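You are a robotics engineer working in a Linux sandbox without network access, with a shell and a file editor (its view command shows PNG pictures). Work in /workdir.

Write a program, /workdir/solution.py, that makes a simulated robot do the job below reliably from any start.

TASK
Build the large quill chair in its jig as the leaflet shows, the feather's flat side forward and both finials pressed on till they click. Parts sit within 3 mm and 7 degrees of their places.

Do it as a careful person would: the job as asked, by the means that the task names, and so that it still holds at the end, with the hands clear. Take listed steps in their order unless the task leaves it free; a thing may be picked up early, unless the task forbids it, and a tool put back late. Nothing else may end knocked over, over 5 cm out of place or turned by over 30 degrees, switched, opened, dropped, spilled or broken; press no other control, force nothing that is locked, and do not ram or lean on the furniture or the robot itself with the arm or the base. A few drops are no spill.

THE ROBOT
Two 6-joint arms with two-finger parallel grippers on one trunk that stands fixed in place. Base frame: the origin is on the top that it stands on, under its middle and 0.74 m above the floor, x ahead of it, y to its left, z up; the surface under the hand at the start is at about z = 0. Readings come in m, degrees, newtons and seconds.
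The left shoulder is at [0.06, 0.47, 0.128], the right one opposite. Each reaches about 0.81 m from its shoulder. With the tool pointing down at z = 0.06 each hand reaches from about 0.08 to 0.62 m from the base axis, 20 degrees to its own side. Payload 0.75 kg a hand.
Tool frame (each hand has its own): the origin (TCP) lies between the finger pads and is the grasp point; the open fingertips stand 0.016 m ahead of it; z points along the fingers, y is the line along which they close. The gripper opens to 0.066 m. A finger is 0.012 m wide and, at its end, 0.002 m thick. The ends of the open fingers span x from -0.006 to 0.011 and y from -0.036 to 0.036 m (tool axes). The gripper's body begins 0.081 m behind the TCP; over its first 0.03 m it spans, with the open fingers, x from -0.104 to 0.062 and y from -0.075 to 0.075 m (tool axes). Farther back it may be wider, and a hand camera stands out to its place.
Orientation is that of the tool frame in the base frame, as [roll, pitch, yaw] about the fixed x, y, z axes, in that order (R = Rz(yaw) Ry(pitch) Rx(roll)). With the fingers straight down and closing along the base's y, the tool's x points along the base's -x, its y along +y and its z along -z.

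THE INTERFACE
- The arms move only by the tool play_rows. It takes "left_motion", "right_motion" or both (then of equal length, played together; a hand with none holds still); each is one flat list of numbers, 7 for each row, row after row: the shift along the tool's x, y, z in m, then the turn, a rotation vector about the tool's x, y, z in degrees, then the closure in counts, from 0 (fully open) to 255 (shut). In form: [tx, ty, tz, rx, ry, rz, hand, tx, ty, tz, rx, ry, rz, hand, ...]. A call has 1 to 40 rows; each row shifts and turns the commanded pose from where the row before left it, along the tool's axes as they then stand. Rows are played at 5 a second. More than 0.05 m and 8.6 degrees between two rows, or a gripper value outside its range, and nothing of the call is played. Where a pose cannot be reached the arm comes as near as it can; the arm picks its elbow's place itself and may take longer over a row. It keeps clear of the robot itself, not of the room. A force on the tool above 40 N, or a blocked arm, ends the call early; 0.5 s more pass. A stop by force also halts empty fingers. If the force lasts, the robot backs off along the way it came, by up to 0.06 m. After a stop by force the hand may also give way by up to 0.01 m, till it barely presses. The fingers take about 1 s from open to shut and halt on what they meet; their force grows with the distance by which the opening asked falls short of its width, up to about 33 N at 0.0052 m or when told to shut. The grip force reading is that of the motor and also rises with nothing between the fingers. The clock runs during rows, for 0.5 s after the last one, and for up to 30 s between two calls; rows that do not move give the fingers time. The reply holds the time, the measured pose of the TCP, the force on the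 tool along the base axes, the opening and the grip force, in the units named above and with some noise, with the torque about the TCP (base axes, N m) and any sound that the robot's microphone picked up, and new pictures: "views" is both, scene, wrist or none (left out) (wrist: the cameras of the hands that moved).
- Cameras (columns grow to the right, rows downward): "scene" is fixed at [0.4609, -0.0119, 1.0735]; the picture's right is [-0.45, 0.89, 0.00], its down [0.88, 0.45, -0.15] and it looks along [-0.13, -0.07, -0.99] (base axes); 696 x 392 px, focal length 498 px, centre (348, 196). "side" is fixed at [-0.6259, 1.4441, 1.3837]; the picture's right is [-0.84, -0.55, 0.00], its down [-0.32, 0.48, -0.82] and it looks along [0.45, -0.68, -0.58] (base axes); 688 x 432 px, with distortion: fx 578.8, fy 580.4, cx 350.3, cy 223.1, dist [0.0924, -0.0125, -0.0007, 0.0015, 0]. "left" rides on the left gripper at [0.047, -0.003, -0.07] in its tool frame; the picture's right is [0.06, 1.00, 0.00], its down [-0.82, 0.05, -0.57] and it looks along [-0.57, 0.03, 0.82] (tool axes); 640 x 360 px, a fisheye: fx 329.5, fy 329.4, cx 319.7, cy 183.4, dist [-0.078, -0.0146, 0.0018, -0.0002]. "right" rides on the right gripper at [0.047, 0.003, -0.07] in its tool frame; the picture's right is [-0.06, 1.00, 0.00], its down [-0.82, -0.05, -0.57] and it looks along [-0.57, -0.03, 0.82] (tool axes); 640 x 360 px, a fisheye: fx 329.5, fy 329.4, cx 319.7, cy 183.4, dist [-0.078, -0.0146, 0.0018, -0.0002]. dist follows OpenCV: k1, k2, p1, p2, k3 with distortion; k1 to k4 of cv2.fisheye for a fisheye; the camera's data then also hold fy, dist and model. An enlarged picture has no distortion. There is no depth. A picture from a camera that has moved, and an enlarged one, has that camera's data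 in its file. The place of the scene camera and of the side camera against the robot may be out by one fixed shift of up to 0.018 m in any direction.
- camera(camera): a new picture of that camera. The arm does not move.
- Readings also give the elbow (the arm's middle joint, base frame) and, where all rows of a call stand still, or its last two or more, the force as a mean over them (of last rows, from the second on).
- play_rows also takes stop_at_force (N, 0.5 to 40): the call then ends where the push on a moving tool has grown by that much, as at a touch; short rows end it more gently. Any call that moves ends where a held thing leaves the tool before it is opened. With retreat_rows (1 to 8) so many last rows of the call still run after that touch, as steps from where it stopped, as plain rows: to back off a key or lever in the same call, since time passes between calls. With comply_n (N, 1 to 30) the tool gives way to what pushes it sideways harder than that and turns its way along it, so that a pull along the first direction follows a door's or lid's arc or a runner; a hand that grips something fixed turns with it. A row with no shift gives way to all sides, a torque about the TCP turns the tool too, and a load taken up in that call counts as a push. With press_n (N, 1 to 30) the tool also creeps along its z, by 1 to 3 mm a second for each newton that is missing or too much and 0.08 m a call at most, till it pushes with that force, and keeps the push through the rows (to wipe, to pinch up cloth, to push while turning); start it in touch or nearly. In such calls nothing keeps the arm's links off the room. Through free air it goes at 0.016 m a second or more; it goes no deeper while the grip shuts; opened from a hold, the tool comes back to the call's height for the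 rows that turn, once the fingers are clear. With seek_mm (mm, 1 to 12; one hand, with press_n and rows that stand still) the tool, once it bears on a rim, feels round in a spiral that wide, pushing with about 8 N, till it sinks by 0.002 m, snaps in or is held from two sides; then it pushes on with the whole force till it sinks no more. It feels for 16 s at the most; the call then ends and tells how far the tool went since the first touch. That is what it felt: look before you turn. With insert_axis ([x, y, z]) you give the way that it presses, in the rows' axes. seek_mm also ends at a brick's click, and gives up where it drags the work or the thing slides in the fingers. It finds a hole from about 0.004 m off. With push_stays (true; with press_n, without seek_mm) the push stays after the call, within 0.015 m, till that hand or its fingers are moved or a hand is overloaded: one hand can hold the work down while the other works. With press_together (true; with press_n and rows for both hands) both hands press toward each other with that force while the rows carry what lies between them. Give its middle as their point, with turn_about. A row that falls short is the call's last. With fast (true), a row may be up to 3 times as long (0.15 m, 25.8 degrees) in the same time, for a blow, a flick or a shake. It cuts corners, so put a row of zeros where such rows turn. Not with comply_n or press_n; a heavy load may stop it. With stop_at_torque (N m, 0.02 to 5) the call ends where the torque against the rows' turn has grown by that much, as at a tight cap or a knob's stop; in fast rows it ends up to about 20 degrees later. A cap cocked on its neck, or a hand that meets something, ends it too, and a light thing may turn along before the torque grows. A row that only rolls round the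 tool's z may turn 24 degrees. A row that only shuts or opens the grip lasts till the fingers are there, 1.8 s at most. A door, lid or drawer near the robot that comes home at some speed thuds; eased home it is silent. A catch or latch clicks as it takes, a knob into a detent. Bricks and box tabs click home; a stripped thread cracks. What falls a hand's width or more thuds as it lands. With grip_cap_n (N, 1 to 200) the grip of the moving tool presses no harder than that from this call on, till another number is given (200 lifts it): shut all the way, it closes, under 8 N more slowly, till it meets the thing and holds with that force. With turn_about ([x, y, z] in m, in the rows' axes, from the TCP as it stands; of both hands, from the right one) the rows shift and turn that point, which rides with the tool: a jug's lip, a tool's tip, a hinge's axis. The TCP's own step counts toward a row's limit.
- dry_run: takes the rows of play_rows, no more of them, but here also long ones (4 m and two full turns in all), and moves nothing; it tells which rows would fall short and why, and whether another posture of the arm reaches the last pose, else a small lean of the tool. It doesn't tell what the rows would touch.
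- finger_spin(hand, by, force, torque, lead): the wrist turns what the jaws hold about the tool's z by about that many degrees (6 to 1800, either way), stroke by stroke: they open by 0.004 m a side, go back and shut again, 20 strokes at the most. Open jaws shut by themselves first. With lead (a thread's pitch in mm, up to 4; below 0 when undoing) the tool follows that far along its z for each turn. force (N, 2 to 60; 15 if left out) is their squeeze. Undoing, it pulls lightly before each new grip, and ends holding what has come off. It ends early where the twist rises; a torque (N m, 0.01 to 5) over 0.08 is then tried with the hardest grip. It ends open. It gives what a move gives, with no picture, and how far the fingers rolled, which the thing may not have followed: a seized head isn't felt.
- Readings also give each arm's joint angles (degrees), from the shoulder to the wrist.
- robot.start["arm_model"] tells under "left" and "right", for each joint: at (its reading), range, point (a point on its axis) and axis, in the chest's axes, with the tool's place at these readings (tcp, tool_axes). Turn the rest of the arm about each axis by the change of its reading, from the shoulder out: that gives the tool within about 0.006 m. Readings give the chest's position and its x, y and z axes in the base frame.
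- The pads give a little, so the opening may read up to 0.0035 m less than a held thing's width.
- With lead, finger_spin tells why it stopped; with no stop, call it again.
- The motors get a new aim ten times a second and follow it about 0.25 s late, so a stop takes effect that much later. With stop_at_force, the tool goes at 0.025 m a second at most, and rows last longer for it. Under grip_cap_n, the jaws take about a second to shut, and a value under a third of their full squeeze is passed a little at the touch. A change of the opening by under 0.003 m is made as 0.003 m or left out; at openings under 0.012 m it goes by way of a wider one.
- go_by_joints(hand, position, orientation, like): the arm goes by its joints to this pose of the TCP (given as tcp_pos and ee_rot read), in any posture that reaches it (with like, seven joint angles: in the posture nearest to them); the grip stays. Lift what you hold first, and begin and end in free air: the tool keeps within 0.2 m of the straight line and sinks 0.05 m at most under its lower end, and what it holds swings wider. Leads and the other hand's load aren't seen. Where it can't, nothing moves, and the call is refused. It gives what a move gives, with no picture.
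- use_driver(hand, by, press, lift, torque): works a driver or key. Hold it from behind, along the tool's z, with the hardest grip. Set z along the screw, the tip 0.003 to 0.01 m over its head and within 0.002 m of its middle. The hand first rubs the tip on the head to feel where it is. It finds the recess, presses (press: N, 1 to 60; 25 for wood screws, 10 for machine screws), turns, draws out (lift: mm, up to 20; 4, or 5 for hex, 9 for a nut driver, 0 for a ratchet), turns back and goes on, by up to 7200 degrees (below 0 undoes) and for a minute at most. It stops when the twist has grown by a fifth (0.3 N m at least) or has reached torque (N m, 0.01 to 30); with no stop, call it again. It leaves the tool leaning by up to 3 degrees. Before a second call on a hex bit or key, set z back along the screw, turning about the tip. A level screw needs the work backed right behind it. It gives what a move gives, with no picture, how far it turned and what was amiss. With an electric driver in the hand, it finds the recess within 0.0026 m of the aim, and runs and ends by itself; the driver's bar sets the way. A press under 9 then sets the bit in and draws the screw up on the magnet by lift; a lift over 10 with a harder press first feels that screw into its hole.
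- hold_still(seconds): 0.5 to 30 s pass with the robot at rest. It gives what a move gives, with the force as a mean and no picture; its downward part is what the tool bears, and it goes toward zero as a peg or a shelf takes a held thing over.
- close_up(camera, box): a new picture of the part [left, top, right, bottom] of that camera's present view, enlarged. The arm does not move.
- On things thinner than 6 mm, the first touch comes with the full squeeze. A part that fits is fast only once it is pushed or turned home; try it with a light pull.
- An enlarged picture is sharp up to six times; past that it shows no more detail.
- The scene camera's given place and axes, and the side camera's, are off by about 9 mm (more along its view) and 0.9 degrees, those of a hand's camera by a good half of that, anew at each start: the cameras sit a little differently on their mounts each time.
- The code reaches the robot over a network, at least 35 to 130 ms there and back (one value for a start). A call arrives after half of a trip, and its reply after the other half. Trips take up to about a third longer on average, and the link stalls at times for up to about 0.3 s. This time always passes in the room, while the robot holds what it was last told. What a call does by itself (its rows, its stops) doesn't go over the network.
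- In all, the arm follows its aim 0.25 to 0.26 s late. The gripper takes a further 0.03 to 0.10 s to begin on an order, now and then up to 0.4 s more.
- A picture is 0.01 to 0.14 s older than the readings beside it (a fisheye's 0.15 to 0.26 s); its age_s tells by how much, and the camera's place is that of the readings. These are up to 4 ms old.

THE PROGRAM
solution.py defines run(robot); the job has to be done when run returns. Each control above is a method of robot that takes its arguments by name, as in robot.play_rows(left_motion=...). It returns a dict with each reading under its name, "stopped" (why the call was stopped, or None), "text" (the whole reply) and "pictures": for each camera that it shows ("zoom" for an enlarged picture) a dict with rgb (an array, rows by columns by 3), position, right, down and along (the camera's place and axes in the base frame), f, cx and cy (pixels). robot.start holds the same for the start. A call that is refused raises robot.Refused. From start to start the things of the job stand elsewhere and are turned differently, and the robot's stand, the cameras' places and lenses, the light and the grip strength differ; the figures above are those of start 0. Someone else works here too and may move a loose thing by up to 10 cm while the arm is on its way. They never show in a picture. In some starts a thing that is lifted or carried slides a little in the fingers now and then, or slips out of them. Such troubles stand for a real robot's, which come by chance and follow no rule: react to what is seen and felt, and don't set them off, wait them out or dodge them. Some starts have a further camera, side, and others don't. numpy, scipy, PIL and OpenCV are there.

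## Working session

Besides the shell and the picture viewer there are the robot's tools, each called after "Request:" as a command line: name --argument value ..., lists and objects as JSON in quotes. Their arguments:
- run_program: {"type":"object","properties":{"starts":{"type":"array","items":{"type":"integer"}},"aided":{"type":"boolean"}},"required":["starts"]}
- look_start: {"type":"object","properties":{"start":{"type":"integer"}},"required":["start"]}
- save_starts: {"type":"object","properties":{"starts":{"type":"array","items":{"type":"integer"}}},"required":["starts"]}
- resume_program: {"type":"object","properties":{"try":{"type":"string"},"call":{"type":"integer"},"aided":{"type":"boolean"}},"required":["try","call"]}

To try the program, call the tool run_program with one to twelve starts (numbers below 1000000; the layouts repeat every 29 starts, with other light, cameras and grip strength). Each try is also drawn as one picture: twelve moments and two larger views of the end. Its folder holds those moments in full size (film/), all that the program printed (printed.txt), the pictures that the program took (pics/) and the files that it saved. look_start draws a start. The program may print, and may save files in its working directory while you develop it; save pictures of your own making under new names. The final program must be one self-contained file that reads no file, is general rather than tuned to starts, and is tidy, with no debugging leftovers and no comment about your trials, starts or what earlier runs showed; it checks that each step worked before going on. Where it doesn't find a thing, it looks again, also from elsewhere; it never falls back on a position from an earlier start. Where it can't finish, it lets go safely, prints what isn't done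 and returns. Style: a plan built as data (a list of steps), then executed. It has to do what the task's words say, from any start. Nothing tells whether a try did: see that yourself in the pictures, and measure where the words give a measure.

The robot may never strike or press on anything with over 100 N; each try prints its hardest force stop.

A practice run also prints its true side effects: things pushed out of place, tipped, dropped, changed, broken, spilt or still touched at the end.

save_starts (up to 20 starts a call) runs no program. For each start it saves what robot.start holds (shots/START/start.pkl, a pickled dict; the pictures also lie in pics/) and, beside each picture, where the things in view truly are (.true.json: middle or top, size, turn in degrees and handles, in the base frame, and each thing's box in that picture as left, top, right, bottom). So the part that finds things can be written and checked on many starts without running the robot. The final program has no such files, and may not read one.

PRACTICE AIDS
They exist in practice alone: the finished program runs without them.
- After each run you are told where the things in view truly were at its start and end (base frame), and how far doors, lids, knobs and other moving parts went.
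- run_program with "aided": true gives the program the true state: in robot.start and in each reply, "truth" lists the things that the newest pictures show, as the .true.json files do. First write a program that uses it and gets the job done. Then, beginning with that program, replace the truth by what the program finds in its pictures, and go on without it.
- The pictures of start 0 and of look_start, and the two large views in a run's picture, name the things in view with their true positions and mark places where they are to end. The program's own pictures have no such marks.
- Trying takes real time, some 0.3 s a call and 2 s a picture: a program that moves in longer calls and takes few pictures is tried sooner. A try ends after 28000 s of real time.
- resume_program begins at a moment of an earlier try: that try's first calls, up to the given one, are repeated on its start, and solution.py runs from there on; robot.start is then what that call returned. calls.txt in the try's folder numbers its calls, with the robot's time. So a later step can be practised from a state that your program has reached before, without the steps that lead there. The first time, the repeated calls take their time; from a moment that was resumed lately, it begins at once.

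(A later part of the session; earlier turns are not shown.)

View /workdir/pics/m.png

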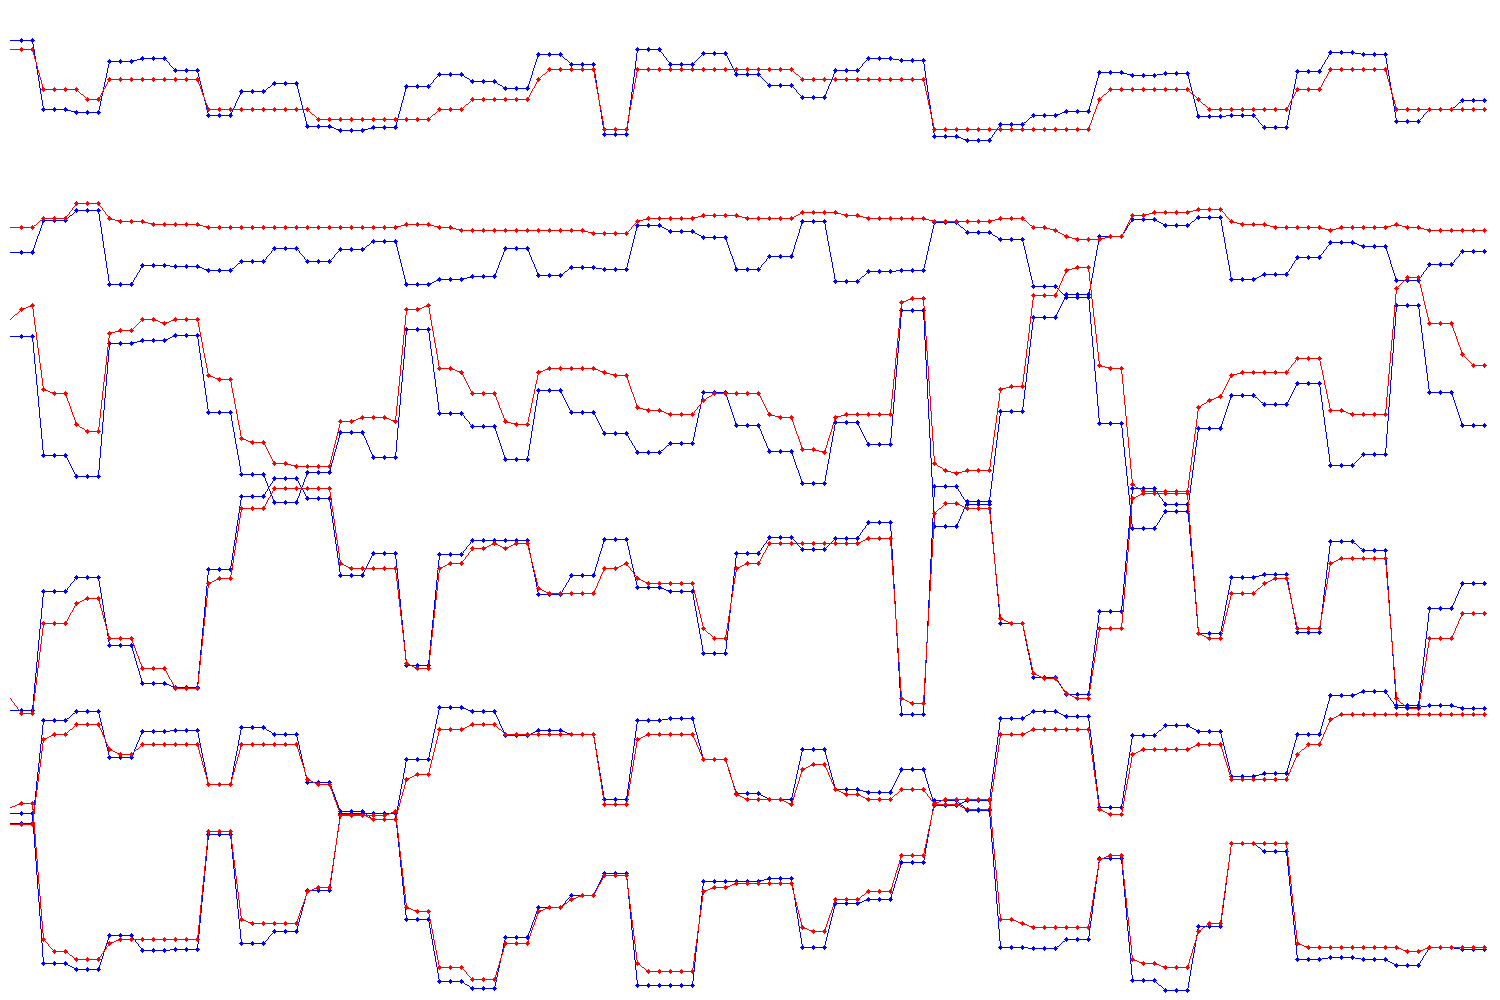

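```bash
cd /workdir/dev; ls; wc -l p*.py; cat p1_geom.py p2_arm.py
```

```text
alb.py
an1.py
an2.py
an3.py
an4.py
an5.py
an6.py
an7.py
ba1.pkl
ba1.py
ba2.pkl
ba2.py
ba2a.pkl
ba3.py
ba_over.py
build.sh
cal1.pkl
cal1.py
cal2.py
col.py
dbg.py
det.py
det2.py
det3.py
devlib.py
draw.py
ed.py
exp1.py
exp1b.py
exp2.py
exp3.py
exp4.py
fing1.pkl
fing1.py
fing2.py
kin0.py
models0.py
p1_geom.py
p2_arm.py
p3_see.py
p4_parts.py
p5_bench.py
p6_job.py
p7_plan.py
top.py
vs.py
  214 p1_geom.py
  230 p2_arm.py
  287 p3_see.py
  144 p4_parts.py
  389 p5_bench.py
  279 p6_job.py
   26 p7_plan.py
 1569 total
import collections
import functools
import itertools

import cv2
import numpy as np
from scipy.spatial.transform import Rotation

DEG = np.pi / 180
X, Y, Z = np.eye(3)


# ---------------------------------------------------------------- poses (millimetres, radians)

def rot(axis, angle):
    x, y, z = axis
    k = np.array([[0, -z, y], [z, 0, -x], [-y, x, 0]])
    return np.eye(3) + np.sin(angle) * k + (1 - np.cos(angle)) * k @ k


def pose(p=(0, 0, 0), r=np.eye(3)):
    t = np.eye(4)
    t[:3, :3], t[:3, 3] = r, p
    return t


def flat(x, y, z, yaw=0.0):
    return pose((x, y, z), rot(Z, yaw))


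def inv(t):
    return pose(-t[:3, :3].T @ t[:3, 3], t[:3, :3].T)


def apply(t, points):
    return np.asarray(points, float) @ t[:3, :3].T + t[:3, 3]


def turn_of(r):
    return Rotation.from_matrix(r).as_rotvec()


def from_twist(v):
    return pose(v[:3], Rotation.from_rotvec(v[3:]).as_matrix())


def to_twist(t):
    return np.r_[t[:3, 3], turn_of(t[:3, :3])]


def carry(t):
    """The matrix that turns a small move, given in the frame that t places, into one in the outer frame."""
    r = t[:3, :3]
    return np.block([[r, np.cross(t[:3, 3], r.T).T], [np.zeros((3, 3)), r]])


def camera_of(picture):
    u, _, vt = np.linalg.svd(np.array([picture[k] for k in ("right", "down", "along")], float).T)
    return pose(1000 * np.array(picture["position"]), u @ vt)


def unit(v):
    v = np.asarray(v, float)
    return v / np.maximum(np.linalg.norm(v, axis=-1, keepdims=True), 1e-9)


def norm(v):
    return float(np.linalg.norm(v))


def yaw_of(t):
    return np.arctan2(t[1, 0], t[0, 0])


def lean_of(t):
    return np.arccos(np.clip(t[2, 2], -1, 1))


def wrap(angle, period=2 * np.pi):
    return (angle + period / 2) % period - period / 2


def spread(shift, turn):
    """A diagonal covariance of a pose from deviations in mm and degrees."""
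    return np.diag(np.r_[np.ones(3) * shift, np.ones(3) * turn * DEG] ** 2)


# ---------------------------------------------------------------- shapes

class Shape:
    """The edges by which a thing is seen and the solids by which it hides or blocks others."""

    SKIN = 0.25

    def __init__(self, step=0.6):
        self.step = step
        self.samples = np.zeros((0, 13))
        self.boxes, self.rods, self.balls = [], [], []

    def _add(self, points, tangents, ridge=0, mouth=(0, 0, 0, 0, 0, 0)):
        extra = np.tile(np.r_[ridge, mouth], (len(points), 1))
        self.samples = np.vstack([self.samples, np.hstack([points, tangents, extra])])

    def line(self, a, b, ridge=0):
        a, b = np.array(a, float), np.array(b, float)
        n = max(2, int(norm(b - a) / self.step + 0.37))
        s = (np.arange(n)[:, None] + 0.5) / n
        self._add(a + s * (b - a), np.tile((b - a) / n, (n, 1)), ridge)

    def circle(self, centre, radius, **more):
        n = int(2 * np.pi * radius / self.step + 0.37)
        a = np.arange(n) * 2 * np.pi / n
        out = np.c_[np.cos(a), np.sin(a), 0 * a]
        self._add(np.array(centre) + radius * out, np.cross(Z, out) * 2 * np.pi * radius / n, **more)

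    def hole(self, x, y, z, rim, bore, side=1):
        """A countersunk hole in a face at height z that looks up (side 1) or down (side -1)."""
        self.circle((x, y, z), rim)
        self.circle((x, y, z - side * (rim - bore)), bore, mouth=(x, y, z, rim, side, 0))

    def frame(self, lo, hi):
        ends = np.array([lo, hi], float)
        for k in range(3):
            for i in (0, 1):
                for j in (0, 1):
                    a = np.zeros(3)
                    a[(k + 1) % 3], a[(k + 2) % 3] = ends[i, (k + 1) % 3], ends[j, (k + 2) % 3]
                    self.line(a + np.eye(3)[k] * lo[k], a + np.eye(3)[k] * hi[k])

    def box(self, lo, hi, edges=True):
        self.boxes.append(np.array([lo, hi], float))
        if edges:
            self.frame(lo, hi)

    def rod(self, a, b, radius, edges=True):
        self.rods.append((np.array(a, float), np.array(b, float), radius, edges))

    def drum(self, z0, z1, radius, rims=(0, 1), at=(0, 0)):
        self.rod((*at, z0), (*at, z1), radius)
        for k in rims:
            self.circle((*at, (z0, z1)[k]), radius)

    def outline(self, eye):
        """Edge points, their spacing vectors, line widths, and where their sight lines begin."""
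        s = self.samples
        p, start, ok = s[:, :3], s[:, :3].copy(), np.ones(len(s), bool)
        sunk = s[:, 10] > 0
        if sunk.any():
            m, ray = s[sunk], eye - p[sunk]
            k = (m[:, 9] - m[:, 2]) / (ray[:, 2] + 1e-9)
            start[sunk] = m[:, :3] + ray * k[:, None]
            ok[sunk] = (k > 0) & (np.linalg.norm(start[sunk] - m[:, 7:10], axis=1) < m[:, 10] - 0.2)
        parts = [(p, s[:, 3:6])]
        for a, b, radius, edges in self.rods:
            if edges:
                axis = unit(b - a)
                to = eye - a - axis * ((eye - a) @ axis)
                c = min(radius / max(norm(to), 1e-6), 1.0)
                n = max(2, int(norm(b - a) / self.step + 0.37))
                along = a + (np.arange(n)[:, None] + 0.5) / n * (b - a)
                for side in (1, -1):
                    out = unit(to) * c + side * np.sqrt(1 - c * c) * np.cross(axis, unit(to))
                    parts.append((along + radius * out, np.tile((b - a) / n, (n, 1))))
        for centre, radius in self.balls:
            to = unit(eye - centre)
            c = min(radius / norm(eye - centre), 1.0)
            u = unit(np.cross(to, (0.3, 0.5, 0.81)))
            a = np.arange(72)[:, None] * 5 * DEG
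            out = np.cos(a) * u + np.sin(a) * np.cross(to, u)
            parts.append((centre + radius * (to * c + np.sqrt(1 - c * c) * out),
                          np.cross(to, out) * radius * 5 * DEG))
        p, t = np.vstack([q[0] for q in parts]), np.vstack([q[1] for q in parts])
        more = len(p) - len(s)
        return (p, t, np.r_[s[:, 6], np.zeros(more)], np.vstack([start, p[len(s):]]),
                np.r_[ok, np.ones(more, bool)])

    def hides(self, points, eye, skin=SKIN):
        """Which of the sight lines from the points to the eye pass through a solid."""
        d = eye - points
        hit = np.zeros(len(points), bool)
        for lo, hi in self.boxes:
            t0, t1 = (lo + skin - points) / (d + 1e-12), (hi - skin - points) / (d + 1e-12)
            hit |= np.maximum(np.minimum(t0, t1).max(1), 0) < np.minimum(np.maximum(t0, t1).min(1), 1)
        for a, b, radius, _ in self.rods:
            axis = unit(b - a)
            h, dh = (points - a) @ axis, d @ axis + 1e-12
            o, e = points - a - h[:, None] * axis, d - dh[:, None] * axis
            ee, oe = (e * e).sum(1) + 1e-12, (o * e).sum(1)
            root = np.sqrt(np.maximum(oe * oe - ee * ((o * o).sum(1) - (radius - skin) ** 2), 0))
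            t0, t1 = (skin - h) / dh, (norm(b - a) - skin - h) / dh
            hit |= (np.maximum(np.maximum((-oe - root) / ee, np.minimum(t0, t1)), 0)
                    < np.minimum(np.minimum((-oe + root) / ee, np.maximum(t0, t1)), 1))
        for centre, radius in self.balls:
            k = np.clip(((centre - points) * d).sum(1) / (d * d).sum(1), 0, 1)
            hit |= np.linalg.norm(points + k[:, None] * d - centre, axis=1) < radius - skin
        return hit

    def gap(self, points):
        """The distance of each point from the nearest solid, negative inside."""
        best = np.full(len(points), 1e3)
        for lo, hi in self.boxes:
            q = np.abs(points - (lo + hi) / 2) - (hi - lo) / 2
            best = np.minimum(best, np.linalg.norm(np.maximum(q, 0), axis=1) + np.minimum(q.max(1), 0))
        for a, b, radius, _ in self.rods:
            axis = unit(b - a)
            o = points - (a + b) / 2
            h = o @ axis
            q = np.c_[np.linalg.norm(o - h[:, None] * axis, axis=1) - radius, np.abs(h) - norm(b - a) / 2]
            best = np.minimum(best, np.linalg.norm(np.maximum(q, 0), axis=1) + np.minimum(q.max(1), 0))
        for centre, radius in self.balls:
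            best = np.minimum(best, np.linalg.norm(points - centre, axis=1) - radius)
        return best


# ---------------------------------------------------------------- the arms

class Trouble(Exception):
    """A step did not come off; it may be tried again."""


class Arm:
    """One arm: its chain, the errors of that chain as pictures reveal them, and its moves."""

    UPPER, FORE, HAND = np.array([59.55, 0, 300]), 300.0, 199.7
    FLANGE = np.array([[0, 0, 1.0], [0, 1, 0], [-1, 0, 0]])
    LOW, HIGH = np.array([[-170, -95, 24, -150, 12, -171], [170, 66, 174, 150, 122, 171]]) * DEG
    # Deviations of the errors: stand (6), joint zeros (6), sag per N m (6), camera mount (6).
    DOUBT = np.r_[25, 25, 5, 0.015, 0.015, 0.06, [0.04] * 6, 1e-6, 0.003, 0.003, 0.01, 0.01, 1e-6,
                  1, 1, 1, 0.008, 0.008, 0.008]
    MISFIT = spread(0.4, 0.08)

    def __init__(self, robot, hand):
        self.robot, self.hand = robot, hand
        start = robot.start
        self.shoulder = 1000 * (np.array(start["chest position"]) + start["arm_model"][hand]["point"][1])
        self.lens = start["pictures"][hand]
        self.side = np.sign(self.shoulder[1])
        self.stand, self.errors, self.sights = np.eye(4), np.zeros(24), []
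        self.error_cov, self.last_sight = np.diag(self.DOUBT ** 2), None
        self.closure, self.held, self.order, self.white = 0, None, None, None
        self.lag, self.lag_cov = np.zeros((6, 2)), np.tile(np.diag([0.15, 0.08]) ** 2, (6, 1, 1))
        self.take(start)
        self.mount = inv(self.read) @ camera_of(self.lens)
        self.eye = self.mount

    def take(self, reply):
        turn = Rotation.from_euler("xyz", reply[self.hand + "_ee_rot"], degrees=True).as_matrix()
        self.read = pose(1000 * np.array(reply[self.hand + "_tcp_pos"]), turn)
        self.q = self.solve(self.read)
        self.width = 1000 * reply[self.hand + "_width"]
        self.reply = reply

    def chain(self, q):
        """The tool's pose, the joints' axes and a point on each, in the robot's base frame."""
        waist = rot(Z, q[0])
        elbow = self.shoulder + waist @ rot(Y, q[1]) @ self.UPPER
        fore = waist @ rot(Y, q[1] + q[2] - np.pi / 2)
        wrist = elbow + fore[:, 0] * self.FORE
        rolled = fore @ rot(X, q[3])
        end = rolled @ rot(Y, q[4]) @ rot(X, q[5])
        axes = np.array([Z, waist[:, 1], waist[:, 1], fore[:, 0], rolled[:, 1], end[:, 0]])
        pivots = np.array([self.shoulder, self.shoulder, elbow, wrist, wrist, wrist])
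        return pose(wrist + end[:, 0] * self.HAND, end @ self.FLANGE), axes, pivots

    def solve(self, tool):
        """The joint angles for a tool pose in the base frame; the arm is stretched if it is too far."""
        w = tool[:3, 3] - tool[:3, 2] * self.HAND - self.shoulder
        far, upper = norm(w), norm(self.UPPER)
        rise, waist = np.arctan2(w[2], np.hypot(w[0], w[1])), np.arctan2(w[1], w[0])
        a, b = (np.arccos(np.clip((u * u + far * far - v * v) / (2 * u * far), -1, 1))
                for u, v in ((upper, self.FORE), (self.FORE, upper)))
        lift = np.arctan2(self.UPPER[2], self.UPPER[0]) - rise - a
        m = (rot(Z, waist) @ rot(Y, b - rise)).T @ tool[:3, :3] @ self.FLANGE.T
        return np.array([waist, lift, b - rise - lift + np.pi / 2, np.arctan2(m[1, 0], -m[2, 0]),
                         np.arccos(np.clip(m[0, 0], -1, 1)), np.arctan2(m[0, 1], m[0, 2])])

    def load(self, q):
        """The torque of the arm's weight on each joint, in N m."""
        tool, axes, p = self.chain(q)
        torque = np.zeros(6)
        for mass, centre, n in ((0.8, 0.3 * p[1] + 0.7 * p[2], 2), (0.75, 0.45 * p[2] + 0.55 * p[3], 3),
                                (0.85, p[3] + 90 * tool[:3, 2], 6)):
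            arm = centre - p[:n]
            torque[:n] += 0.00981 * mass * (axes[:n, 1] * arm[:, 0] - axes[:n, 0] * arm[:, 1])
        return torque

    # ------------------------------------------------------------ where the hand truly is

    def predict(self, q, slopes=False):
        """The camera's pose in the mat's frame by the fitted errors, and how it changes with them."""
        e, load = self.errors, self.load(q)
        tool, axes, pivots = self.chain(q + e[6:12] + e[12:18] * load)
        camera = tool @ self.eye @ from_twist(e[18:])
        place = self.stand @ from_twist(e[:6]) @ camera
        if not slopes:
            return place
        r = camera[:3, :3]
        joints = np.vstack([(np.cross(axes, camera[:3, 3] - pivots) @ r).T, (axes @ r).T])
        return place, np.hstack([carry(inv(camera)), joints, joints * load, np.eye(6)])

    def learn(self, q, place, info, pull):
        """Refit the errors with one more sight: a camera pose, its information and its gradient."""
        soften = np.linalg.inv(np.eye(6) + info @ self.MISFIT)
        self.sights.append((q, place, soften @ info, soften @ pull))
        for turn in range(4 if len(self.sights) < 8 else 1):
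            h, g = np.diag(self.DOUBT ** -2.0), -self.errors / self.DOUBT ** 2
            for at, seen, weight, bias in self.sights[-70:] + self.sights[:-70][:12]:
                guess, j = self.predict(at, True)
                miss = to_twist(inv(guess) @ seen)
                trust = 1.0 if seen is place and not turn else 1 / (1 + miss @ weight @ miss / 30)
                h += trust * j.T @ weight @ j
                g += trust * j.T @ (weight @ miss + bias)
            self.errors = self.errors + np.linalg.solve(h, g)
        self.error_cov = np.linalg.inv(h)

    def camera(self, q=None):
        """The camera's pose; near the latest sight it includes what the fitted errors leave over."""
        q = self.q if q is None else q
        place = self.predict(q)
        if self.last_sight is not None:
            at, rest = self.last_sight
            place = place @ from_twist(rest * np.exp(-np.sum((q - at) ** 2) / 0.25))
        return place

    def tool(self, q=None):
        return self.camera(q) @ inv(self.eye)

    def reach(self, tool, rounds=3):
        """The joint readings at which the tool truly has this pose in the mat's frame, or None."""
        aim = inv(self.stand) @ tool
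        for _ in range(rounds):
            q = self.solve(aim)
            aim = self.chain(q)[0] @ inv(self.tool(q)) @ tool
        q = self.solve(aim)
        return q if self.allows(q) else None

    def allows(self, q):
        return (q > self.LOW).all() and (q < self.HIGH).all()

    # ------------------------------------------------------------ moving

    def lead(self, q, heading):
        """How far the order has to lie beyond q against weight, and against friction for joints on the move."""
        load = self.load(q)
        weight = np.array([0, -0.05 - 0.13 * load[1], -0.22 - 0.135 * load[2], 0, 0, 0])
        friction = np.array([0.08, 0.2 + 0.07 * load[1], 0.03 + 0.135 * load[2], 0.1, 0.1, 0.1])
        return (weight + self.lag[:, 0] + heading * (np.abs(friction) + self.lag[:, 1])) * DEG

    def note_lag(self, q, heading, travelled):
        """Correct the leads by how far from q the joints that moved came to rest."""
        for j in np.flatnonzero(heading):
            far, h = min(1.0, travelled[j] / DEG), np.array([1, heading[j]])
            cov = self.lag_cov[j] + np.diag([0.03 ** 2 + far * 0.12 ** 2, far * 0.03 ** 2])
            gain = cov @ h / (h @ cov @ h + 0.06 ** 2)
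            self.lag[j] += gain * np.clip((q[j] - self.q[j]) / DEG, -0.7, 0.7)
            self.lag_cov[j] = cov - np.outer(gain, h @ cov)

    def jump(self, q):
        """Go by the robot's own planning, which also leaves the ordered pose known."""
        tool = self.chain(q)[0]
        self.take(self.robot.go_by_joints(
            hand=self.hand, position=(tool[:3, 3] / 1000).tolist(),
            orientation=Rotation.from_matrix(tool[:3, :3]).as_euler("xyz", degrees=True).tolist()))
        self.order = q

    def play(self, orders, **options):
        """Play one row for each set of ordered joint angles."""
        for i in range(0, len(orders), 40):
            tools = [self.chain(q)[0] for q in [self.order] + orders[i:i + 40]]
            steps = [to_twist(inv(a) @ b) for a, b in zip(tools, tools[1:])]
            rows = [float(v) for s in steps for v in (*s[:3] / 1000, *s[3:] / DEG, self.closure)]
            self.take(self.robot.play_rows(**{self.hand + "_motion": rows}, **options))
            self.order = orders[i:i + 40][-1]
            if self.reply["stopped"]:
                self.order = self.q + self.lead(self.q, 0)
                raise Trouble(f"the {self.hand} arm stopped: {self.reply['stopped']}")

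    def follow(self, path, pace=30.0, free=True):
        """Bring the joint readings along a path, by at most pace mm a row, and ease the orders at its end
        so that the joints do not creep on. In free air the leads are learnt."""
        orders, at, heading = [self.order], self.q, np.zeros(6)
        for q in path:
            moves = np.abs(q - at) > 0.025 * DEG
            heading, at = np.where(moves, np.sign(q - at), heading), np.where(moves, q, at)
            orders.append(np.where(heading, q + self.lead(q, heading), self.order))
        travelled, eased = np.abs(at - self.q), np.where(heading, path[-1] + self.lead(at, 0), self.order)
        self.play(self.timed(orders, pace) + [orders[-1]] * 3 + [eased])
        if free:
            self.note_lag(path[-1], heading, travelled)

    def glide(self, goal, pace=20.0, free=True):
        """Move the tool along a straight line to a pose in the mat's frame."""
        start = self.tool()
        shift, turn = goal[:3, 3] - start[:3, 3], turn_of(goal[:3, :3] @ start[:3, :3].T)
        count = 1 + int(norm(shift) / 8 + norm(turn) / (3 * DEG))
        marks = [0.1 / count] + [k / count for k in range(1, count + 1)]
        path = [self.reach(pose(start[:3, 3] + k * shift, from_twist(np.r_[0, 0, 0, k * turn])[:3, :3] @ start[:3, :3]))
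                for k in marks]
        if any(q is None for q in path):
            raise Trouble(f"the {self.hand} arm does not reach")
        self.follow(path, pace, free)

    def trim(self, goal, point, pace=6.0, free=True):
        """Bring a point (tool's frame) to where it is at the goal, the wrist still unless it is badly turned."""
        start = self.tool()
        if norm(turn_of(goal[:3, :3] @ start[:3, :3].T)) > 1.2 * DEG:
            return self.glide(goal, pace, free)
        slopes = np.array([apply(self.tool(self.q + 1e-3 * e), point) - apply(start, point) for e in np.eye(6)[:3]])
        change = np.r_[np.linalg.solve(slopes.T * 1e3, apply(goal, point) - apply(start, point)), 0, 0, 0]
        self.follow([self.q + change], pace, free)

    def timed(self, orders, pace):
        """Rows along a line of orders that start and end gently."""
        fine = np.vstack([np.linspace(a, b, 2 + int(np.abs(b - a).max() / (3 * DEG)))[1:]
                          for a, b in zip(orders, orders[1:])])
        fine = np.vstack([orders[0], fine])
        tools = [self.chain(q)[0] for q in fine]
        steps = np.array([to_twist(inv(a) @ b) for a, b in zip(tools, tools[1:])])
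        cost = np.maximum.reduce([np.linalg.norm(steps[:, :3], axis=1) / pace,
                                  np.linalg.norm(steps[:, 3:], axis=1) / (min(7.5, 0.4 * pace) * DEG),
                                  np.abs(np.diff(fine, axis=0)).max(1) / (10 * DEG)])
        done = np.r_[0, np.cumsum(cost + 1e-9)]
        n = int(done[-1]) + (3 if done[-1] > 2 else 1)
        speed = np.minimum(1, 0.34 * np.minimum(np.arange(n) + 1, n - np.arange(n)))
        speed = speed if n > 4 else np.ones(n)
        marks = np.cumsum(speed) / speed.sum() * done[-1]
        return [np.array([np.interp(m, done, fine[:, j]) for j in range(6)]) for m in marks]

    def grip(self, opening, **options):
        self.closure = int(np.clip(255 * (1 - opening / 66), 0, 255))
        self.play([self.order] * 3, **options)

    def picture(self, point=None, size=360):
        """An undistorted picture of a square of the hand camera's view, round a point in the camera's frame."""
        lens, middle = self.lens, np.array([320.0, 180.0])
        if point is not None:
            angle = np.arctan2(np.hypot(*point[:2]), point[2])
            angle *= 1 + np.polyval(np.r_[lens["dist"][::-1], 0], angle ** 2)
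            middle = np.array([lens["cx"], lens["cy"]]) + lens["f"] * angle * unit(point[:2])
        corner = np.clip(middle - size / 2, 0, np.array(lens["rgb"].shape[1::-1]) - size).astype(int)
        box = [int(v) for v in (*corner, *(corner + size))]
        return self.robot.close_up(camera=self.hand, box=box)["pictures"]["zoom"]
```

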